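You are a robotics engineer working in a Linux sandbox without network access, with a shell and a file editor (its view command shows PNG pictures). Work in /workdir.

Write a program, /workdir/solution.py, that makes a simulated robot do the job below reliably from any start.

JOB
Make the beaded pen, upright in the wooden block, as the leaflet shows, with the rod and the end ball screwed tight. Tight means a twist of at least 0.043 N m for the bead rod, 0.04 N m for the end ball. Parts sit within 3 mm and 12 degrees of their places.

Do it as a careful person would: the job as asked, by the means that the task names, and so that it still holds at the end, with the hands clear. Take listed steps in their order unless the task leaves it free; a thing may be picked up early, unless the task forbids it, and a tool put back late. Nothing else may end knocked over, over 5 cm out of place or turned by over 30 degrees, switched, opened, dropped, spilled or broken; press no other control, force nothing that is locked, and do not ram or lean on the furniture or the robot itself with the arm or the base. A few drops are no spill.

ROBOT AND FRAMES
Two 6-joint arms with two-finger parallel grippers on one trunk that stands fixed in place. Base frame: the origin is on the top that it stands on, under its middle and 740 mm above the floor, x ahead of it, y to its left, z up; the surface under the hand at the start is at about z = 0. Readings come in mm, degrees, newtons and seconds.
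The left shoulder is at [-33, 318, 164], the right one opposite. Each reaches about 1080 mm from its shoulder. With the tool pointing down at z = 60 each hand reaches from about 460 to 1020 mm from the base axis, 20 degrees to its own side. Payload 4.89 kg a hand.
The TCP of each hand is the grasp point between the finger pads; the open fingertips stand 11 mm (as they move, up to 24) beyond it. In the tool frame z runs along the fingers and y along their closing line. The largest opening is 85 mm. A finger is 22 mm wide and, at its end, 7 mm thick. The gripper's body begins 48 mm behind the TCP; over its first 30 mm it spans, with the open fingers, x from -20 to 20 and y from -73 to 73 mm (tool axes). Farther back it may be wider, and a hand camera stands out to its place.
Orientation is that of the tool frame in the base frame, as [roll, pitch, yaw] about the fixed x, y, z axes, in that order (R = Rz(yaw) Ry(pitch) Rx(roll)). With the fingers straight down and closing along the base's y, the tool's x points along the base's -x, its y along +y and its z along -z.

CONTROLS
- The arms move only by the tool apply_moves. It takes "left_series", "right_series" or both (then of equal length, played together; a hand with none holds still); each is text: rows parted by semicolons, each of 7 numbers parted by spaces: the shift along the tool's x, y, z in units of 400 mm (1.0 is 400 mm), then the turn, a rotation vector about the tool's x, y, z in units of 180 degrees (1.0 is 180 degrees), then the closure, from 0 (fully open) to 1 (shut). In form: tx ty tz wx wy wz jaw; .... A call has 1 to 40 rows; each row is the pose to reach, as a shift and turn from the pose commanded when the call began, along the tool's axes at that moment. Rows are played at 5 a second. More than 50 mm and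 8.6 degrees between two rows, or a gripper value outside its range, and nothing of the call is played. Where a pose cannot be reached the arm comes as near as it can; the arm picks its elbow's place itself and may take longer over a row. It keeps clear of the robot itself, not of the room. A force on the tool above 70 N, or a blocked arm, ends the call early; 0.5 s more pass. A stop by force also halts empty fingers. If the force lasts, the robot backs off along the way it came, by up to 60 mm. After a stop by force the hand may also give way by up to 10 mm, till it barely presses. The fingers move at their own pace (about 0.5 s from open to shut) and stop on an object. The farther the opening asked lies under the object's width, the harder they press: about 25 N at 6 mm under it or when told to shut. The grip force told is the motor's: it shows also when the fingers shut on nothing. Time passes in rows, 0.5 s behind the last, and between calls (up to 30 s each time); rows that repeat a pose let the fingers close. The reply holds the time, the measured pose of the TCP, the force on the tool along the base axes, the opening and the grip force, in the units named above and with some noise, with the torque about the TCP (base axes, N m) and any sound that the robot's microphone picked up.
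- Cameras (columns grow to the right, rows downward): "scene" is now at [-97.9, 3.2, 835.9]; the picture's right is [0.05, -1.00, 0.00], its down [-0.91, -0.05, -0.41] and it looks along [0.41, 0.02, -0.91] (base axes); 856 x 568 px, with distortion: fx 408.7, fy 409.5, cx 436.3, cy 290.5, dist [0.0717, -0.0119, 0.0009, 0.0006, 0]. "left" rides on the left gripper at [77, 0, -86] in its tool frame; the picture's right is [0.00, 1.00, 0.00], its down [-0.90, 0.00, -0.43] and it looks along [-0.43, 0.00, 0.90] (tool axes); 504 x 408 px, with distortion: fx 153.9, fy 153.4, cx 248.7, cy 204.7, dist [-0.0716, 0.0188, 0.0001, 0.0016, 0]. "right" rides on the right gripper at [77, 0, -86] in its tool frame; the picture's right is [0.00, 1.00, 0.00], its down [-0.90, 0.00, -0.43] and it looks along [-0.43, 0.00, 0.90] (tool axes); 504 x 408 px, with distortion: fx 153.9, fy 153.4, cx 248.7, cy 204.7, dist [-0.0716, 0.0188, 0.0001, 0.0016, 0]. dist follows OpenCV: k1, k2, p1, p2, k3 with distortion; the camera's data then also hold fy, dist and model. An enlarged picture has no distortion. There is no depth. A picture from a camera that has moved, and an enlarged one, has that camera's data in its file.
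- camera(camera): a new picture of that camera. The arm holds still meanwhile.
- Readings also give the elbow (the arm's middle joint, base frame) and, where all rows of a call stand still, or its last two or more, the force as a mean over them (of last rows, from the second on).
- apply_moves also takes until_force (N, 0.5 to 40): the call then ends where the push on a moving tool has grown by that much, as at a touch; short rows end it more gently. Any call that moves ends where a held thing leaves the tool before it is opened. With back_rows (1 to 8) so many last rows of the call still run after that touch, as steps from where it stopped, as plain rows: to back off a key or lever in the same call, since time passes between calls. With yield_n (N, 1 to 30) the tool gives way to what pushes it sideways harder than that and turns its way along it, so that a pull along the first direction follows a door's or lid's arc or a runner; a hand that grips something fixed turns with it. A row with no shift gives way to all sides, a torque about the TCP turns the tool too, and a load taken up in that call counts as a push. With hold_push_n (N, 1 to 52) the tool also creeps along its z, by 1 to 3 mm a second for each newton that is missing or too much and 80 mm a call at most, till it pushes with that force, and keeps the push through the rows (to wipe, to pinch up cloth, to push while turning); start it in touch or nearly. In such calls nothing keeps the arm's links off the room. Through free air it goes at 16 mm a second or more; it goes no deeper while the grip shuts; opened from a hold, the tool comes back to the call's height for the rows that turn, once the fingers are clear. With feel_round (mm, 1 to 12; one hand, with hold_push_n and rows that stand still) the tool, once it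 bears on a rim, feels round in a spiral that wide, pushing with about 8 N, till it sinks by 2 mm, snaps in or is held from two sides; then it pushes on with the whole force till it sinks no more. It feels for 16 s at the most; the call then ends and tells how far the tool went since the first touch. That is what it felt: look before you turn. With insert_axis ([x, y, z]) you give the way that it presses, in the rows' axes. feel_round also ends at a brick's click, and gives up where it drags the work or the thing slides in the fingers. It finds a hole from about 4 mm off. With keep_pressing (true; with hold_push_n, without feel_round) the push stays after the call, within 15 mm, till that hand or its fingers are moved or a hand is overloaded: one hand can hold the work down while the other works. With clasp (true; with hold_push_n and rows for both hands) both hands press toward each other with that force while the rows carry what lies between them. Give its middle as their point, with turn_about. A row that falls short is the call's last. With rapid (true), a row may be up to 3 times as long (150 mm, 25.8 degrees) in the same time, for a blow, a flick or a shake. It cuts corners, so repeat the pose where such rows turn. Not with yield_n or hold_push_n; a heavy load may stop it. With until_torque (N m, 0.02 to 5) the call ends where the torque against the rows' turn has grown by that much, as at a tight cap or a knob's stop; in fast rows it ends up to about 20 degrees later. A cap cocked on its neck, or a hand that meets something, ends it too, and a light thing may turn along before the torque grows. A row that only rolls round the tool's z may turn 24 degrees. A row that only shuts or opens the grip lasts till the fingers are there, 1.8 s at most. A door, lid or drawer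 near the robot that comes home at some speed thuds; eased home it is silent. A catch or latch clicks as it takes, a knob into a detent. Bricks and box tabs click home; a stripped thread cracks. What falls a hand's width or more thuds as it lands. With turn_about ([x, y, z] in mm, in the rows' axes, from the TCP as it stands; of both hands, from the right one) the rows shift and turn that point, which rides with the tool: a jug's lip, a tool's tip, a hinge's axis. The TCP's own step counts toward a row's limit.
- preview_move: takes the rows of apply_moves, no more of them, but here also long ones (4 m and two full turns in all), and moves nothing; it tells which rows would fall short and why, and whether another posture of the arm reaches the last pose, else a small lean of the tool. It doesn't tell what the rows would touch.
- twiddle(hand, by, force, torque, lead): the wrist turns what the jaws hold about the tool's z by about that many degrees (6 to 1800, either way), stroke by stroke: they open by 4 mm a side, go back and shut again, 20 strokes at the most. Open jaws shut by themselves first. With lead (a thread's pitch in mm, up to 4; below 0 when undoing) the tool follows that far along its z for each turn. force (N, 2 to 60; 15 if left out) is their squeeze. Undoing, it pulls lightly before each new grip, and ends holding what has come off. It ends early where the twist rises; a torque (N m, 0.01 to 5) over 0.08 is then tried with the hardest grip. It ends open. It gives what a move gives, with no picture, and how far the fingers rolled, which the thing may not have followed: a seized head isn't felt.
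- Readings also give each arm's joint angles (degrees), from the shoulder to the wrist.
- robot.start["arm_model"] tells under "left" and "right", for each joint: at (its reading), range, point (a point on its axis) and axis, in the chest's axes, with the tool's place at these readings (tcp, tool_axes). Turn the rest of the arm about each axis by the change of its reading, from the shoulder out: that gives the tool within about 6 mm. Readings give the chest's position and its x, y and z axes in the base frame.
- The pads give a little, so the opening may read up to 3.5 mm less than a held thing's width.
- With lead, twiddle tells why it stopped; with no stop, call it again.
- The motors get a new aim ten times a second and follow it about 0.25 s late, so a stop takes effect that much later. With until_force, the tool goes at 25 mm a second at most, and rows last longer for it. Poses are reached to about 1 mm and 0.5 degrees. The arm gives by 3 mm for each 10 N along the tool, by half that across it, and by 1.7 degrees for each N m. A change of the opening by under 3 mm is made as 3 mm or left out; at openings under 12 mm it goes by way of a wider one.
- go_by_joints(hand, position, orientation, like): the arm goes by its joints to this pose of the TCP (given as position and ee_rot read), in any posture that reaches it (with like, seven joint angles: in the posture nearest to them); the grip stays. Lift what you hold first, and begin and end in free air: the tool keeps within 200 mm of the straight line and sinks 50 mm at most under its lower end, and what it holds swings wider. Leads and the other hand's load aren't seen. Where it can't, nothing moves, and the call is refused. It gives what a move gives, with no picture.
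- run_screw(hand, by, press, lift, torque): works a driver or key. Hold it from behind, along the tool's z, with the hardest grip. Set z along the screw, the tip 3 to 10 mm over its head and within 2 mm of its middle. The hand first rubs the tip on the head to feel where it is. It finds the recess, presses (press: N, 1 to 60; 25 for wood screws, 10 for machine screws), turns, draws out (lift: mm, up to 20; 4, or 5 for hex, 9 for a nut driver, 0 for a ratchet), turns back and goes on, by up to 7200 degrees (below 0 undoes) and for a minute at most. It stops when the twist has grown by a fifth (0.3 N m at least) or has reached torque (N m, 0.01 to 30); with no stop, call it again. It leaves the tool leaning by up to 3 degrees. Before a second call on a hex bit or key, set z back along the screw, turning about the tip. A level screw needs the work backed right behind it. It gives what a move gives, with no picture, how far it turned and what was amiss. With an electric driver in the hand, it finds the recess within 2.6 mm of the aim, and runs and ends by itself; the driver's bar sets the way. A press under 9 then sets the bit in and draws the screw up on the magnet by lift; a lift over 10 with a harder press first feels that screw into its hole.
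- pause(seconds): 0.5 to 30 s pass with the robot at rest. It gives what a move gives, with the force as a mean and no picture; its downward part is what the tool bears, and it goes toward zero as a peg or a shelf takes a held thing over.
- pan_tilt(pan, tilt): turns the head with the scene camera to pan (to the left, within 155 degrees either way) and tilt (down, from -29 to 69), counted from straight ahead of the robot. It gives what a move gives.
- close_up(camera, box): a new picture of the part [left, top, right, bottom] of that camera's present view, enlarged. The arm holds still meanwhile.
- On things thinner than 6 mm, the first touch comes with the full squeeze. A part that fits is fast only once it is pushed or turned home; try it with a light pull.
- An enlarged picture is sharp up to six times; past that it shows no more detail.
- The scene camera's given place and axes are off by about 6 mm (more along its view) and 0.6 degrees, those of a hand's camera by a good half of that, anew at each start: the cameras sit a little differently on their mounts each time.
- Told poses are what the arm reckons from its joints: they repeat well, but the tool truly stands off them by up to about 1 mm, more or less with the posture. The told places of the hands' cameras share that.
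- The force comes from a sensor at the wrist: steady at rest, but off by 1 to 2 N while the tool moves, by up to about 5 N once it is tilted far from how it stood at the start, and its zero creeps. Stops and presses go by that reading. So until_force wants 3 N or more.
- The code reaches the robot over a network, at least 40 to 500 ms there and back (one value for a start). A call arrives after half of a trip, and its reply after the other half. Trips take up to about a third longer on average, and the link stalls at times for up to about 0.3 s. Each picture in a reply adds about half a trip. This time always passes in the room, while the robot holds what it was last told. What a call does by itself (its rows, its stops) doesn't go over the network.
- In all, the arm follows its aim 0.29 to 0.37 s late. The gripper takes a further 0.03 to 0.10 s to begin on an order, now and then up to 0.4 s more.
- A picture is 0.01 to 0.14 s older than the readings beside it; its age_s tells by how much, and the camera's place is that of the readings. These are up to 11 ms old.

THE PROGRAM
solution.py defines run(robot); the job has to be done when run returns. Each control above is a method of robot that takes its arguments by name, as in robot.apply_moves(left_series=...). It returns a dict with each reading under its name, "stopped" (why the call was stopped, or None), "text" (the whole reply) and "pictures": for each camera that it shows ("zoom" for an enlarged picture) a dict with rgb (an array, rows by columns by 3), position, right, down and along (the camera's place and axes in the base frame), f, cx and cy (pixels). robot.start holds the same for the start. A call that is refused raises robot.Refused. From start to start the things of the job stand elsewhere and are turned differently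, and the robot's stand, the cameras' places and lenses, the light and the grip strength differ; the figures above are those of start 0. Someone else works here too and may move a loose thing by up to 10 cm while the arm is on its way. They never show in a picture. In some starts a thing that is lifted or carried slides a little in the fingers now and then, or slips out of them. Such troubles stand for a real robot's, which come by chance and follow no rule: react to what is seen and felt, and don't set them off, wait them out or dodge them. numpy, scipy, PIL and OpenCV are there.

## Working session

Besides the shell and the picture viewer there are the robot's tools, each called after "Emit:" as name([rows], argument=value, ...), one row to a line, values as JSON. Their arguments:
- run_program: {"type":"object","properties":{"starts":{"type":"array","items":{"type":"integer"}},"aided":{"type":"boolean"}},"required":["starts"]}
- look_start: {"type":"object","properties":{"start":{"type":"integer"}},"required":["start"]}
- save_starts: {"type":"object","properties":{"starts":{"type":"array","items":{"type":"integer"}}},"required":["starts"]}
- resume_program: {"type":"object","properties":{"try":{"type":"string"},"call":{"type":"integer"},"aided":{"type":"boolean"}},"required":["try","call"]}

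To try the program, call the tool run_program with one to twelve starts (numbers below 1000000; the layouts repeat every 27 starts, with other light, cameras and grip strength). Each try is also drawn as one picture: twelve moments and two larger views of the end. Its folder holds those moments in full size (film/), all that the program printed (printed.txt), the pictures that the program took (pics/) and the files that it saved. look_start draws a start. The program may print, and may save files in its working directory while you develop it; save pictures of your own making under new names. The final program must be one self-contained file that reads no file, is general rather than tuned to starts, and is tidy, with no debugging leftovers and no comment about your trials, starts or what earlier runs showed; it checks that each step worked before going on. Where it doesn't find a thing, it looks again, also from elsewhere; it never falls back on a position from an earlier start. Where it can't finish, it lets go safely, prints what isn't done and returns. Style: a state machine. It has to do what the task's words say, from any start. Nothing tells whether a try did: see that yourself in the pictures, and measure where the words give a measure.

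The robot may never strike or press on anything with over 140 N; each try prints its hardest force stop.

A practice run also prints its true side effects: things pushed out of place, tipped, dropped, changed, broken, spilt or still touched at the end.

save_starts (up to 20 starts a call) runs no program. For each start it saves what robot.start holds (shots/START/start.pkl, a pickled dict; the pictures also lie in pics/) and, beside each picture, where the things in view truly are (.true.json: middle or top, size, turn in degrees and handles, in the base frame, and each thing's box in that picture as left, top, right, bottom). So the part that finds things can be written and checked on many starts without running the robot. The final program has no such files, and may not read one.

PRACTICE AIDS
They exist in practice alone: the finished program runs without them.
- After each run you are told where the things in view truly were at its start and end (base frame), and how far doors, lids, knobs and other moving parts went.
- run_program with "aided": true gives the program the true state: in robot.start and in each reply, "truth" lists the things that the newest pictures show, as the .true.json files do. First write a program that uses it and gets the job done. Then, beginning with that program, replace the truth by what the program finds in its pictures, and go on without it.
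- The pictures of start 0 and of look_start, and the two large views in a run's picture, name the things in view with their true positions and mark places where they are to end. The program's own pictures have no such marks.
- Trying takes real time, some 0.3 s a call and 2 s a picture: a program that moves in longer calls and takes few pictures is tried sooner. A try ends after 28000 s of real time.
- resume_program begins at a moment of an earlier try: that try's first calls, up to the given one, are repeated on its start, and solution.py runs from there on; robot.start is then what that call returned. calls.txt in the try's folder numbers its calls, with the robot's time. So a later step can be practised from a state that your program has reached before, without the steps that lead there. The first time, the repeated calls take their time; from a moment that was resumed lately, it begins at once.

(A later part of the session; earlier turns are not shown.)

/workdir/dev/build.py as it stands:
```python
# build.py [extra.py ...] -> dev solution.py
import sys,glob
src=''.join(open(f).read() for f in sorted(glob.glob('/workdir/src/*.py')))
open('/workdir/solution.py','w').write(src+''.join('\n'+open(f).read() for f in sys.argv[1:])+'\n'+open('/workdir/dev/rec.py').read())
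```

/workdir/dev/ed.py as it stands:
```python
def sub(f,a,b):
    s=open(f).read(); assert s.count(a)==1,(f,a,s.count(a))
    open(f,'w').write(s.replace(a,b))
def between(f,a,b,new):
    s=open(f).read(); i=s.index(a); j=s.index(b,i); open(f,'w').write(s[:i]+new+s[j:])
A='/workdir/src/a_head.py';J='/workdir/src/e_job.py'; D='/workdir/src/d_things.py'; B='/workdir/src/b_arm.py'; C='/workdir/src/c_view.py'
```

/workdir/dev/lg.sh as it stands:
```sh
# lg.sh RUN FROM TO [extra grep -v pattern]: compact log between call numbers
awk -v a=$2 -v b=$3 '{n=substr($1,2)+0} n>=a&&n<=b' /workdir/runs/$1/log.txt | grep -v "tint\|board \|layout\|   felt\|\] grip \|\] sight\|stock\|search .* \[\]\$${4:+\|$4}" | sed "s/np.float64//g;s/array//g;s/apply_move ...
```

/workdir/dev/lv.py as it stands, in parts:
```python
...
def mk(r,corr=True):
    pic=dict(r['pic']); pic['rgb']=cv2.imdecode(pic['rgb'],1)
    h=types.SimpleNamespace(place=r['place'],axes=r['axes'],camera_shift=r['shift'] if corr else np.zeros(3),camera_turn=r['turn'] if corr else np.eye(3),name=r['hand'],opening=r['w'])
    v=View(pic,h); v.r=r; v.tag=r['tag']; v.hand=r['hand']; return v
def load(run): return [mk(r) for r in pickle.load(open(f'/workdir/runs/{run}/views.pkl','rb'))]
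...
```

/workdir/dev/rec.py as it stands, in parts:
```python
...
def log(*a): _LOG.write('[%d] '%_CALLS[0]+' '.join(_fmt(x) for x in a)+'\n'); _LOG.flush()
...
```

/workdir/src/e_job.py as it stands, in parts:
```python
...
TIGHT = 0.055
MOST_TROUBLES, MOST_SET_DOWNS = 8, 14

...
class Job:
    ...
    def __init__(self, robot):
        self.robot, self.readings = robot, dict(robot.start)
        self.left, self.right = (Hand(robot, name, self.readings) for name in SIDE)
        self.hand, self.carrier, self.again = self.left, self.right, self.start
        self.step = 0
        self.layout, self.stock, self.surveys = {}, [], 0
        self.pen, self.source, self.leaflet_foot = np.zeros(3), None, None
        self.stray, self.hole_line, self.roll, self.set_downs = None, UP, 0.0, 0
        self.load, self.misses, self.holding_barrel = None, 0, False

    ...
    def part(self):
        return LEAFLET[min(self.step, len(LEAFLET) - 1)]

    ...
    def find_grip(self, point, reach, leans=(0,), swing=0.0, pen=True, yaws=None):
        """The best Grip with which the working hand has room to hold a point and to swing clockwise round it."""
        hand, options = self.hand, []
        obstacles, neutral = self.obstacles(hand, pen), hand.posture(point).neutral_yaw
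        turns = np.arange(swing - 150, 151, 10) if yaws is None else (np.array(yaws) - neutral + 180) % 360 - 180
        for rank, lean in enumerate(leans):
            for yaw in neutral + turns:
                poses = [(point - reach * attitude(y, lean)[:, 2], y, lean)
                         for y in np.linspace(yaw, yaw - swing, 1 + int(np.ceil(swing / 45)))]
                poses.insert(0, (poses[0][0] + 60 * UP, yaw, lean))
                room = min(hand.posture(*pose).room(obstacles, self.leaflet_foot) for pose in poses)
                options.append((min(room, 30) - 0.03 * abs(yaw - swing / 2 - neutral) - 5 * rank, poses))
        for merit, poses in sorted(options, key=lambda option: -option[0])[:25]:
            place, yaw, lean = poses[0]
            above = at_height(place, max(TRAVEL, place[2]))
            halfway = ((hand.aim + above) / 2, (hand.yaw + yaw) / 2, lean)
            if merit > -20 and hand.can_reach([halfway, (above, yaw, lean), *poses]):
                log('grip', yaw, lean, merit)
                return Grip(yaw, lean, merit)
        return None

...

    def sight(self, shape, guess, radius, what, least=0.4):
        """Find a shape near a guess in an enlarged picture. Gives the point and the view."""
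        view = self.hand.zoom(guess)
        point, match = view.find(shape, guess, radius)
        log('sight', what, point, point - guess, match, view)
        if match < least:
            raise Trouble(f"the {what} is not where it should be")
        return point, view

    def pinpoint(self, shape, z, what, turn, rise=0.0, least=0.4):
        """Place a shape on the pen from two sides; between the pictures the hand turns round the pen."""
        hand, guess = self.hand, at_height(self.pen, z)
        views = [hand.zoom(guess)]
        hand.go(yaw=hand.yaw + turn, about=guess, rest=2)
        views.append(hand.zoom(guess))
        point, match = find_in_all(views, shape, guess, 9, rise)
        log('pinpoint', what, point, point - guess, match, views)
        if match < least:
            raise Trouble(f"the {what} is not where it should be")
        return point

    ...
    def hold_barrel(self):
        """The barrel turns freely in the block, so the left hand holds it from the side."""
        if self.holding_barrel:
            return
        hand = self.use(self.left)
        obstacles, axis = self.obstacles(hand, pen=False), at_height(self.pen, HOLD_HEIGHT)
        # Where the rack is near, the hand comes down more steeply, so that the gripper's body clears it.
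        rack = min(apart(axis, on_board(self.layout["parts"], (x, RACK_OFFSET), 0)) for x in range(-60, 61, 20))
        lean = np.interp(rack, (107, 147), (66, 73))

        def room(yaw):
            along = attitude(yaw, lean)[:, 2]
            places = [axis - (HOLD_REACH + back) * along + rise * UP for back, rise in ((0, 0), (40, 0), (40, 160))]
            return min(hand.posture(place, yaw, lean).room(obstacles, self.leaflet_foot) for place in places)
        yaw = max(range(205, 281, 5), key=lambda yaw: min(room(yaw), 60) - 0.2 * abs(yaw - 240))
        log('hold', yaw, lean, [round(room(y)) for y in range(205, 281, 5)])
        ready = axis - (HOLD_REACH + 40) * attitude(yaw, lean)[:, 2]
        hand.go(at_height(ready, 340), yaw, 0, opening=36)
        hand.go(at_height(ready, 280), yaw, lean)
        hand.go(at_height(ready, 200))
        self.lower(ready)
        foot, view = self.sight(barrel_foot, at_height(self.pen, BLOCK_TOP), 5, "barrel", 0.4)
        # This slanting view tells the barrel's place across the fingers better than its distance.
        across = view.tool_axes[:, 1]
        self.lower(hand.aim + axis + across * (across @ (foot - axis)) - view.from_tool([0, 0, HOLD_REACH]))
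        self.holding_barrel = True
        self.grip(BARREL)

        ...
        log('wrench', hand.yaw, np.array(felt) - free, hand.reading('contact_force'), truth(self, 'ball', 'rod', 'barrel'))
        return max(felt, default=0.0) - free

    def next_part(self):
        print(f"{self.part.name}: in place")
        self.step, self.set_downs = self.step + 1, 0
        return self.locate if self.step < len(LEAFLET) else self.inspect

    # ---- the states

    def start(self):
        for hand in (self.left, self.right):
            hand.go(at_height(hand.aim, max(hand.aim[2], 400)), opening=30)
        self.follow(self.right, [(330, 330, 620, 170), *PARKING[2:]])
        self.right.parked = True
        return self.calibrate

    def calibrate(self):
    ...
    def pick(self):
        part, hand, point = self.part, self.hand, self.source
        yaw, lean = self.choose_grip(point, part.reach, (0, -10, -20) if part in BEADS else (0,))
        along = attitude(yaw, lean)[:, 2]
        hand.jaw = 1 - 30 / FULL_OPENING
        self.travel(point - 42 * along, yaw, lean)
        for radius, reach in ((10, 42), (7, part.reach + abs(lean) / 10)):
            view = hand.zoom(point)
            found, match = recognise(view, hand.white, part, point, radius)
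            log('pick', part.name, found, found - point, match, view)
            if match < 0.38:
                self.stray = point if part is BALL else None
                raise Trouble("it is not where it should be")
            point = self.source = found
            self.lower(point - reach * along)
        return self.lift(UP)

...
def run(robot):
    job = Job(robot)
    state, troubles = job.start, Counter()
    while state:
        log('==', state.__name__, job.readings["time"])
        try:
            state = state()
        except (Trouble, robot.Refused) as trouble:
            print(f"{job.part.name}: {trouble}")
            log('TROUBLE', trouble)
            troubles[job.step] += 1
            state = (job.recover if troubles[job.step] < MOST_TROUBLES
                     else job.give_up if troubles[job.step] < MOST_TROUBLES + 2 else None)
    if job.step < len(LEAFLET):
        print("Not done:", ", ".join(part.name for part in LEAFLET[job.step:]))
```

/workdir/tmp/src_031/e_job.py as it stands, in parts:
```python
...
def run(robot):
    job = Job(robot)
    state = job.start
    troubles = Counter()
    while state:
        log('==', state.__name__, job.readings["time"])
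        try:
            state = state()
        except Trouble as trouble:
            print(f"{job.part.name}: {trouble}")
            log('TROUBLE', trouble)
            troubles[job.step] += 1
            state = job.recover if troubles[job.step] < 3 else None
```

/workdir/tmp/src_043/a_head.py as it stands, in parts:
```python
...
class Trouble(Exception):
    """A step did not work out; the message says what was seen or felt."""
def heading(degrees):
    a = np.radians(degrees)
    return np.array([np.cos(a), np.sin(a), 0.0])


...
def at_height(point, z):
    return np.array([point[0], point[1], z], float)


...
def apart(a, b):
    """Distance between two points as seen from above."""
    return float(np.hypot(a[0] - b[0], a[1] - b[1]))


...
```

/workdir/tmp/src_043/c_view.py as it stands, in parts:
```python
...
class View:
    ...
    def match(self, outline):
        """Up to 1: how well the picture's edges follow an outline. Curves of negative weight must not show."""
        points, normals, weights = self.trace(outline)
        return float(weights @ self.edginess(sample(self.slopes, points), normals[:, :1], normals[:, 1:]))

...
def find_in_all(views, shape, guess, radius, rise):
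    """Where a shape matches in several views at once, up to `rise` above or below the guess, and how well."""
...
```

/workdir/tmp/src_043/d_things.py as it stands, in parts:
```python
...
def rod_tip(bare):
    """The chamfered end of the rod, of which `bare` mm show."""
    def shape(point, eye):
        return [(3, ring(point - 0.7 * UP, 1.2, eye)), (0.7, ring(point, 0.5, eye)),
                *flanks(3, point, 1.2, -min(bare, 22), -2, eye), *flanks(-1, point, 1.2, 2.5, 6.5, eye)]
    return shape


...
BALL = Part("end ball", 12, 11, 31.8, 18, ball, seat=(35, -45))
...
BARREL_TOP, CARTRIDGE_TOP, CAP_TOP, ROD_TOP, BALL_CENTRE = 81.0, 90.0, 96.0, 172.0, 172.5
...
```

```bash
cd /workdir && for d in runs/03[1-9]_* runs/04[34]_*; do grep -H 'SLID' $d/log.txt 2>/dev/null | sed 's/runs.//;s/.log.txt//;s/  */ /g' | cut -c1-120; done | awk '{print}' | head -90
```

```text
032_start0:[492] SLID end ball [-0.78 0.34 18.7 3. ] [-0.73 0.33 18. 7. ] at [ 220.6 -110.8 660. ]
032_start13:[608] SLID end ball [-1.2 -0.15 18.7 6. ] [-0.75 0.49 18.4 10. ] at [156.5 -38.7 234.4]
032_start2:[116] SLID bead rod [-0.02 0.27 28.3 0. ] [-0.48 0.07 30.2 0. ] at [ 175. -166.5 234.2]
032_start2:[123] SLID bead rod [-0.48 0.07 30.2 0. ] [ 0.21 0.6 31.35 4. ] at [ 171.2 -176.4 179.3]
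032_start2:[153] SLID bead rod [ 0.21 0.6 31.35 4. ] [-0.59 0.45 33.51 4. ] at [ 174.6 -166.8 179.4]
032_start2:[188] SLID bead rod [-0.59 0.45 33.51 4. ] [-0.02 0.06 33.9 0. ] at [290.1 -76. 379.9]
032_start2:[191] SLID bead rod [-0.02 0.06 33.9 0. ] [-0.42 -0. 32.84 5. ] at [ 175.2 -167. 234.7]
032_start2:[263] SLID bead rod [-0.42 -0. 32.84 5. ] [-0.02 0.06 34.1 0. ] at [290.1 -76. 380.1]
032_start2:[266] SLID bead rod [-0.02 0.06 34.1 0. ] [-0.63 -0.03 34.76 5. ] at [ 175.1 -167.3 234.6]
032_start2:[326] SLID bead rod [-0.63 -0.03 34.76 5. ] [-0.04 -0.1 36.79 5. ] at [ 173.9 -167.6 234.6]
032_start2:[329] SLID bead rod [-0.04 -0.1 36.79 5. ] [ 0.55 0.74 39.45 5. ] at [ 181.5 -177.6 180.3]
032_start5:[70] SLID barrel [ 0.61 1.43 34.9 0. ] [ 1.14 0.74 32.68 1. ] at [251.2 -99.8 78.7]
034_start0:[325] SLID end ball [ 0.5 0.07 18.8 0. ] [ 0.93 -0.26 18.7 5. ] at [231.8 -25.1 214.7]
034_start0:[356] SLID end ball [ 0.93 -0.26 18.7 5. ] [ 0.76 0.14 18.2 1. ] at [232.8 -27. 193.2]
034_start0:[363] SLID end ball [ 0.76 0.14 18.2 1. ] [ 0.35 -0.45 18.6 23. ] at [232.3 -25.4 213.6]
034_start13:[264] SLID end ball [-0.29 -0.26 18.7 0. ] [-0.13 -0.18 17.8 9. ] at [155.8 -39.9 200.8]
034_start3:[208] SLID end ball [-0.21 0.04 20.07 1. ] [ 0.01 0.63 19.6 10. ] at [300.2 -0.6 299.6]
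034_start3:[233] SLID end ball [ 0.01 0.63 19.6 10. ] [ 0.88 -0.08 19.2 6. ] at [280.9 22.2 194.2]
034_start4:[128] SLID bead rod [ 0.14 0.12 28.4 0. ] [ 0.52 0.28 27.7 4. ] at [281.4 27.5 180.7]
034_start7:[63] SLID barrel [ 0.8 -0.61 35.1 0. ] [ 0.59 -0.25 33. 0. ] at [275.4 54.4 130. ]
034_start9:[127] SLID bead rod [-0.37 -0.54 28.8 0. ] [ 1.24 -0.25 28.41 4. ] at [165.7 -92.6 181.4]
035_start4:[252] SLID end ball [-0.14 0.18 19.1 3. ] [-0.23 0.25 18.6 10. ] at [299.9 -0.3 299.6]
035_start4:[279] SLID end ball [-0.23 0.25 18.6 10. ] [-0.54 0.56 18.6 6. ] at [280.5 16.4 193.6]
035_start4:[280] SLID end ball [-0.54 0.56 18.6 6. ] [-0.21 -0.32 17.1 0. ] at [280.7 16.8 192.1]
035_start5:[266] SLID end ball [-0.51 0.76 17.7 0. ] [ 0.78 1.39 18.8 26. ] at [300.2 -40. 519.8]
035_start5:[308] SLID end ball [ 0.78 1.39 18.8 26. ] [ 1.01 -0.59 17.99 28. ] at [252.5 -98.9 193. ]
035_start5:[343] SLID end ball [ 1.01 -0.59 17.99 28. ] [ 0.13 1.67 17.7 29. ] at [251.5 -98.8 217.7]
035_start5:[358] SLID end ball [ 0.13 1.67 17.7 29. ] [ 0.99 -0.37 18. 29. ] at [ 253.3 -100.1 193. ]
035_start5:[432] SLID end ball [ 0.99 -0.37 18. 29. ] [ 0.98 1.79 18.29 29. ] at [248.7 -99. 183.3]
035_start6:[251] SLID end ball [-0.44 0.13 20.39 0. ] [-0.69 0. 20.1 18. ] at [300.3 0.7 300.1]
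035_start6:[328] SLID end ball [-0.69 0. 20.1 18. ] [-0.57 0.98 20.2 0. ] at [225.5 -52. 195.2]
035_start7:[251] SLID end ball [-0.5 -0.43 18.95 1. ] [-1.11 0.06 18.8 6. ] at [301. -0.4 299.8]
035_start7:[281] SLID end ball [-1.11 0.06 18.8 6. ] [-0.91 -0.19 19.1 0. ] at [264.1 49.6 193.1]
035_start9:[67] SLID barrel [ 0.48 0.16 35.3 1. ] [ 0.06 -0.06 33.2 0. ] at [ 166. -103. 129.2]
035_start9:[278] SLID end ball [ 0.2 0.21 18.83 1. ] [-0.04 0.28 19. 10. ] at [300.1 -0.4 300. ]
035_start9:[299] SLID end ball [-0.04 0.28 19. 10. ] [-0.21 -0.41 18.1 15. ] at [ 165.7 -102.6 215.1]
035_start9:[305] SLID end ball [-0.21 -0.41 18.1 15. ] [-0.36 -0.15 18.6 7. ] at [ 164.6 -102. 193.6]
035_start9:[356] SLID end ball [-0.36 -0.15 18.6 7. ] [-0.31 -0.11 17.9 1. ] at [ 163.7 -102.1 192.9]
039_start10:[129] SLID bead rod [-0.77 0.14 61.9 0. ] [-0.78 0.23 59.8 1. ] at [284.3 32.2 183.8]
039_start10:[151] SLID bead rod [-0.78 0.23 59.8 1. ] [-5.54 -0.03 59.8 6. ] at [283.5 21.3 179.8]
039_start5:[499] SLID end ball [-0.01 1.17 17.8 0. ] [ 1.82 -0.91 17.8 0. ] at [ 253.2 -100.7 191.8]
039_start8:[309] SLID white bead [ 0.79 0.56 18.2 1. ] [-0.31 0.68 17.7 22. ] at [232.4 -81.6 234.7]
043_start30:[479] SLID end ball [-0.03 -0.94 18.3 1. ] [ 0.39 1.02 17.4 0. ] at [280.2 22.2 192.4]
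043_start34:[310] SLID white bead [ 0.03 0.47 18.5 1. ] [ 0.78 -0.47 17.9 8. ] at [265.8 52.5 234.9]
044_start38:[334] SLID teal bead [-0.24 0.06 18.2 1. ] [-0.18 0.48 22. 6. ] at [ 318.5 -246.1 235. ]
044_start38:[360] SLID yellow bead [ 0.15 -0.74 18. 2. ] [ -0.46 -0.28 -32. 11. ] at [ 375.6 -194.6 235. ]
044_start38:[634] SLID end ball [ 0.29 0.45 18. 1. ] [ 0.02 -0.6 18.2 26. ] at [239.8 -88.5 235.2]
044_start38:[723] SLID end ball [-0.19 -0.26 19.3 0. ] [ 0.17 0.79 18.9 23. ] at [299.4 0.3 299.9]
044_start38:[841] SLID end ball [ 0.92 0.43 19.4 0. ] [ 0.69 0.27 19.7 22. ] at [ 219.6 -109.8 659.7]
044_start38:[901] SLID end ball [ 0.69 0.27 19.7 22. ] [-0.6 -0.21 18.8 29. ] at [299.4 -40.1 519.8]
044_start38:[906] SLID end ball [-0.6 -0.21 18.8 29. ] [-2.52 -0.54 17.61 30. ] at [295. 129.3 57.6]
044_start38:[949] SLID end ball [ 1.32 -0.09 19. 0. ] [ 1.04 -0.12 18.9 7. ] at [239. -88.7 234.9]
044_start43:[133] SLID bead rod [ 0.77 0.77 27.8 0. ] [ 0.62 0.39 30.1 0. ] at [150.6 215.5 235.1]
```

```bash
cd /workdir && cat > tmp/t2.py <<'E'
import re,glob,numpy as np,collections
S=collections.defaultdict(list)
for d in sorted(glob.glob('runs/04[34]_*')+glob.glob('runs/039_*')):
    L=[l for l in open(d+'/log.txt') if re.match(r'\[\d+\] pick ',l)]
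    P=[]
    for l in L:
        m=re.match(r'\[(\d+)\] pick (.*?) \[(.*?)\] \[(.*?)\] (\S+)',l); P.append((int(m[1]),m[2],np.array(m[4].split(),float),float(m[5])))
    for a,b in zip(P,P[1:]):
        if b[0]-a[0]<=3 and a[1]==b[1]: S[a[1]].append((np.linalg.norm(b[2]),a[3],b[3],np.linalg.norm(a[2]),d[-10:]))
for k,v in S.items():
    A=np.array([x[:4] for x in v]); print(k,len(v),'par',np.percentile(A[:,0],[50,90]).round(2),np.sort(A[:,0])[-4:].round(2),'m1',np.sort(A[:,1])[:3],'m2',np.sort(A[:,2])[:4],np.median(A[:,2]),'first off',np.sort(A[:,3])[-2:].round(1))
E
python3 tmp/t2.py
```

```text
barrel 26 par [0.45 0.99] [0.91 1.07 1.16 1.24] m1 [0.625 0.64  0.641] m2 [0.595 0.602 0.648 0.65 ] 0.6825000000000001 first off [4.2 4.3]
cartridge 28 par [0.33 0.64] [0.64 0.66 0.93 3.13] m1 [0.453 0.462 0.473] m2 [0.268 0.465 0.519 0.524] 0.6585000000000001 first off [5.7 5.7]
bead rod 26 par [0.21 0.55] [0.49 0.61 0.71 0.75] m1 [0.425 0.458 0.482] m2 [0.553 0.573 0.581 0.586] 0.6425000000000001 first off [5.  5.5]
pink bead 49 par [0.3  0.61] [0.64 0.66 0.67 0.92] m1 [0.738 0.744 0.753] m2 [0.567 0.641 0.664 0.676] 0.714 first off [0.9 1.8]
gold spacer 49 par [0.41 0.69] [0.75 0.78 0.85 1.09] m1 [0.611 0.631 0.675] m2 [0.561 0.616 0.617 0.653] 0.697 first off [0.9 1.1]
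white bead 25 par [0.27 0.54] [0.54 0.54 0.69 0.76] m1 [0.831 0.843 0.852] m2 [0.618 0.622 0.654 0.658] 0.737 first off [0.7 1.1]
teal bead 25 par [0.24 0.49] [0.48 0.49 0.5  0.59] m1 [0.645 0.71  0.72 ] m2 [0.53  0.587 0.601 0.603] 0.627 first off [0.5 0.6]
yellow bead 27 par [0.41 0.82] [0.75 0.92 2.06 2.41] m1 [0.629 0.663 0.852] m2 [0.427 0.452 0.732 0.738] 0.781 first off [0.7 1. ]
end ball 24 par [0.28 0.7 ] [0.55 0.76 0.78 0.93] m1 [0.559 0.572 0.603] m2 [0.767 0.82  0.822 0.827] 0.8454999999999999 first off [4.6 4.8]
```

```bash
cd /workdir && cat > tmp/t3.py <<'E'
exec(open('/workdir/dev/lv.py').read())
import re
rng=np.random.default_rng(0); F=[]
for d in sorted(glob.glob('/workdir/runs/04[34]_*')):
    R=pickle.load(open(d+'/views.pkl','rb'))
    L=[l for l in open(d+'/log.txt') if "pinpoint rod's tip" in l]
    out=[]
    for l in (L[1],L[4]):
        a,b=map(int,re.findall(r'#(\d+)',l)); V=[mk(R[a]),mk(R[b])]; g=at_height(R[a]['pen'],ROD_TOP)
        for k in range(2):
            off=heading(rng.uniform(0,360))*rng.uniform(14,22)
            p,m=find_in_all(V,rod_tip(50),g+off,9,0); out.append((round(m,2),round(apart(p,g+off),1))); F.append(m)
    print(d[-7:],out,flush=True)
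print(np.percentile(F,[50,90,99,100]))
E
python3 tmp/t3.py
```

```text
start27 [(0.21, 1.9), (0.25, 4.4), (0.27, 6.0), (0.24, 6.8)]
start28 [(0.21, 10.8), (0.28, 2.6), (0.26, 4.4), (0.2, 9.6)]
start29 [(0.27, 7.7), (0.19, 11.3), (0.31, 6.0), (0.24, 8.6)]
start30 [(0.25, 13.3), (0.23, 5.9), (0.21, 5.5), (0.23, 10.9)]
start31 [(0.27, 10.8), (0.19, 7.2), (0.2, 7.8), (0.26, 6.4)]
start32 [(0.2, 9.5), (0.2, 7.2), (0.18, 8.3), (0.16, 10.1)]
start33 [(0.22, 6.3), (0.33, 6.0), (0.35, 6.1), (0.23, 8.9)]
start34 [(0.21, 8.9), (0.26, 6.8), (0.19, 9.0), (0.22, 1.4)]
start35 [(0.24, 11.4), (0.24, 10.1), (0.41, 13.2), (0.25, 1.5)]
start36 [(0.25, 10.1), (0.22, 9.4), (0.18, 10.4), (0.17, 11.4)]
start37 [(0.32, 12.7), (0.21, 7.0), (0.16, 12.4), (0.23, 9.2)]
start38 [(0.19, 6.1), (0.3, 5.8), (0.28, 7.5), (0.28, 6.3)]
start39 [(0.22, 9.4), (0.3, 8.8), (0.21, 10.0), (0.31, 7.1)]
start40 [(0.18, 12.2), (0.18, 9.0), (0.23, 1.1), (0.24, 12.7)]
start41 [(0.25, 7.2), (0.25, 8.1), (0.31, 6.4), (0.31, 7.6)]
start42 [(0.19, 8.2), (0.3, 10.4), (0.22, 5.4), (0.34, 3.7)]
start43 [(0.2, 12.2), (0.24, 1.2), (0.27, 6.6), (0.14, 9.6)]
start44 [(0.29, 8.8), (0.3, 9.0), (0.28, 6.3), (0.27, 7.1)]
start45 [(0.23, 11.7), (0.26, 2.4), (0.22, 11.3), (0.19, 9.1)]
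start46 [(0.25, 5.2), (0.19, 9.4), (0.37, 9.4), (0.34, 4.3)]
[0.24 0.31 0.38 0.41]
```

```bash
cd /workdir && python3 - <<'E'
exec(open('/workdir/dev/ed.py').read())
sub(J,'''    def pinpoint(self, shape, z, what, turn, rise=0.0, least=0.4):
        """Place a shape on the pen from two sides; between the pictures the hand turns round the pen."""
''','''    def pinpoint(self, shape, z, what, turn, rise=0.0):
        """Place a shape on the pen from two sides; between the pictures the hand turns round the pen.

        Bright metal can show faintly, so a weak match counts if it lies where the pen is known to stand.
        """
''')
sub(J,'''        log('pinpoint', what, point, point - guess, match, views)
        if match < least:''','''        log('pinpoint', what, point, point - guess, match, views)
        if match < np.interp(apart(point, guess), (0, 5), (0.3, 0.42)):''')
sub(J,'''    def sight(self, shape, guess, radius, what, least=0.4):''','''    def sight(self, shape, guess, radius, what):''')
sub(J,'''        if match < least:
            raise Trouble(f"the {what} is not where it should be")
        return point, view''','''        if match < 0.4:
            raise Trouble(f"the {what} is not where it should be")
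        return point, view''')
sub(J,'5, "barrel", 0.4)','5, "barrel")')
sub(J,'''        """The best Grip with which the working hand has room to hold a point and to swing clockwise round it."""
        hand, options = self.hand, []
''','''        """The best Grip with which the working hand has room to hold a point and to swing clockwise round it.

        After each trouble it prefers another side, so that a new try has a new view.
        """
        hand, options, aside = self.hand, [], (0, 70, -70)[self.troubles[self.step] % 3]
''')
sub(J,"abs(yaw - swing / 2 - neutral) - 5 * rank","abs(yaw - swing / 2 - neutral - aside) - 5 * rank")
sub(J,"        self.step = 0\n","        self.step, self.troubles = 0, Counter()\n")
sub(J,"    state, troubles = job.start, Counter()\n","    state = job.start\n")
sub(J,'''            print(f"{job.part.name}: {trouble}")
            log('TROUBLE', trouble)
            troubles[job.step] += 1
            state = (job.recover if troubles[job.step] < MOST_TROUBLES
                     else job.give_up if troubles[job.step] < MOST_TROUBLES + 2 else None)
''','''            log('TROUBLE', trouble)
            state = job.after(trouble)
''')
sub(J,'''    # ---- the states
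''','''    def after(self, trouble):
        """The state that follows a trouble."""
        print(f"{self.part.name}: {trouble}")
        self.troubles[self.step] += 1
        too_many = self.troubles[self.step] - MOST_TROUBLES
        return self.recover if too_many <= 0 else self.give_up if too_many <= 2 else None

    # ---- the states
''')
sub(J,"MOST_TROUBLES, MOST_SET_DOWNS = 8, 14","MOST_TROUBLES, MOST_SET_DOWNS = 12, 20")
sub(J,'''            if match < 0.38:
                self.stray = point if part is BALL else None
                raise Trouble("it is not where it should be")
''','''            # A small part that seems to shift as the hand comes nearer lies beside its peg, not on it.
            loose = not part.drop and reach < 42 and apart(found, point) > 1.5
            if match < 0.38 or loose:
                self.stray = point if loose or part is BALL else None
                raise Trouble("it is not where it should be")
''')
E
python3 dev/build.py; sh dev/lg.sh 044_start38 412 530 'line\|like\|MOVED\|gauge\|==' | cut -c1-170; sh dev/lg.sh 044_start38 676 720 'line\|like\|MOVED\|gauge\|==' | cut -c1-170
```

```text
[412] [('yellow b', [413, -174, 6], 110, 180)]
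[446] search right [ 312. -252. 18.] 0 #128 [(([ 315., -305., 18.]), (0.81)), (([ 258., -304., 18.]), (0.83)), (([ 370., -305., 18.]), (0.62)), (([ 373., -252., 18.]), (0
[455] examine [ 379.5 -249.76 6.73] 0.266 [#129, #130, #131] [('yellow b', [413, -174, 6], 110, 180)]
[471] examine [ 255.26 -306.06 26.57] 0.309 [#132, #133, #134] [('yellow b', [413, -174, 6], 110, 180)]
[481] search right [ 312. -362. 18.] 0 #135 [(([ 315., -302., 18.]), (0.82)), (([ 258., -301., 18.]), (0.83)), (([ 370., -303., 18.]), (0.63)), (([ 260., -308., 18.]), (0
[484] search right [ 422. -252. 18.] 0 #136 [(([ 411., -177., 18.]), (0.81)), (([ 368., -305., 18.]), (0.66)), (([ 368., -252., 18.]), (0.6)), (([ 367., -200., 18.]), (0.
[493] examine [ 413.55 -173.68 6.68] 0.755 [#137, #138, #139] [('yellow b', [413, -174, 6], 110, 180)]
[493] hole 0 0
[498] STOP row 11 (right hand): touch [418.6, -169.4, 24] [0.5, -1, 0.4]
[498] floor [0.45 0.42 0. ] 0 6
[500] gripped 14.5 40.9 [ 0.6 -1. -0.1]
[510] pinpoint rod's tip [238.74 -89.01 172.1 ] [-0.89 -0.49 0.1 ] 0.587 [#140, #141]
[513] sink 181.0 False 181.0 [ 0.6 -1.2 0. ]
[514] STOP row 6 (right hand): touch [232.7, -89.3, 195.5] [0, -1, 0.9]
[514] sink 173.5 True 180.1 [ 0. -1. 0.9]
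[515] NOTE miss 1 [('yellow b', [241, -89, 198], -81, 173)]
[521] pinpoint rod's tip [238.8 -88.99 171.84] [-0.84 -0.47 -0.16] 0.609 [#143, #144]
[524] sink 181.0 False 180.8 [ 0.1 -1. -0.2]
[525] STOP row 5 (right hand): touch [232.4, -89.3, 195.4] [0.6, -0.8, 0.7]
[525] sink 173.5 True 180.0 [ 0.6 -0.8 0.7]
[526] NOTE miss 2 [('yellow b', [240, -90, 198], -81, 173)]
[676] NOTE miss 0 [('end ball', [237, -89, 201], 149, 26)]
[676] TROUBLE it does not go on
[693] [('end ball', [290, 11, 363], -133, 26)]
[698] STOP row 13 (right hand): touch [290.8, 129.4, 42.2] [0.3, -0.5, 0.9]
[698] set down [-0.31 0.54 0.2 ] 0 [('end ball', [291, 130, 25], -81, 27)]
[704] search right [291.41 128.89 18. ] 0 #173 [(([345., 187., 18.]), (0.82)), (([291., 131., 18.]), (0.65)), (([256., 157., 18.]), (0.61)), (([273., 90., 18.]), (0.42)),
[713] examine [289.1 132.21 23.62] 0.658 [#174, #175, #176] [('end ball', [289, 132, 24], -78, 0)]
[713] hole 0 0
[718] STOP row 13 (right hand): touch [289.1, 132.1, 42.2] [0, -0.2, 1]
[718] floor [-0. -0.11 0.2 ] 0 0
[720] gripped 11.6 40.8 [ 0. -0.5 0.3]
```

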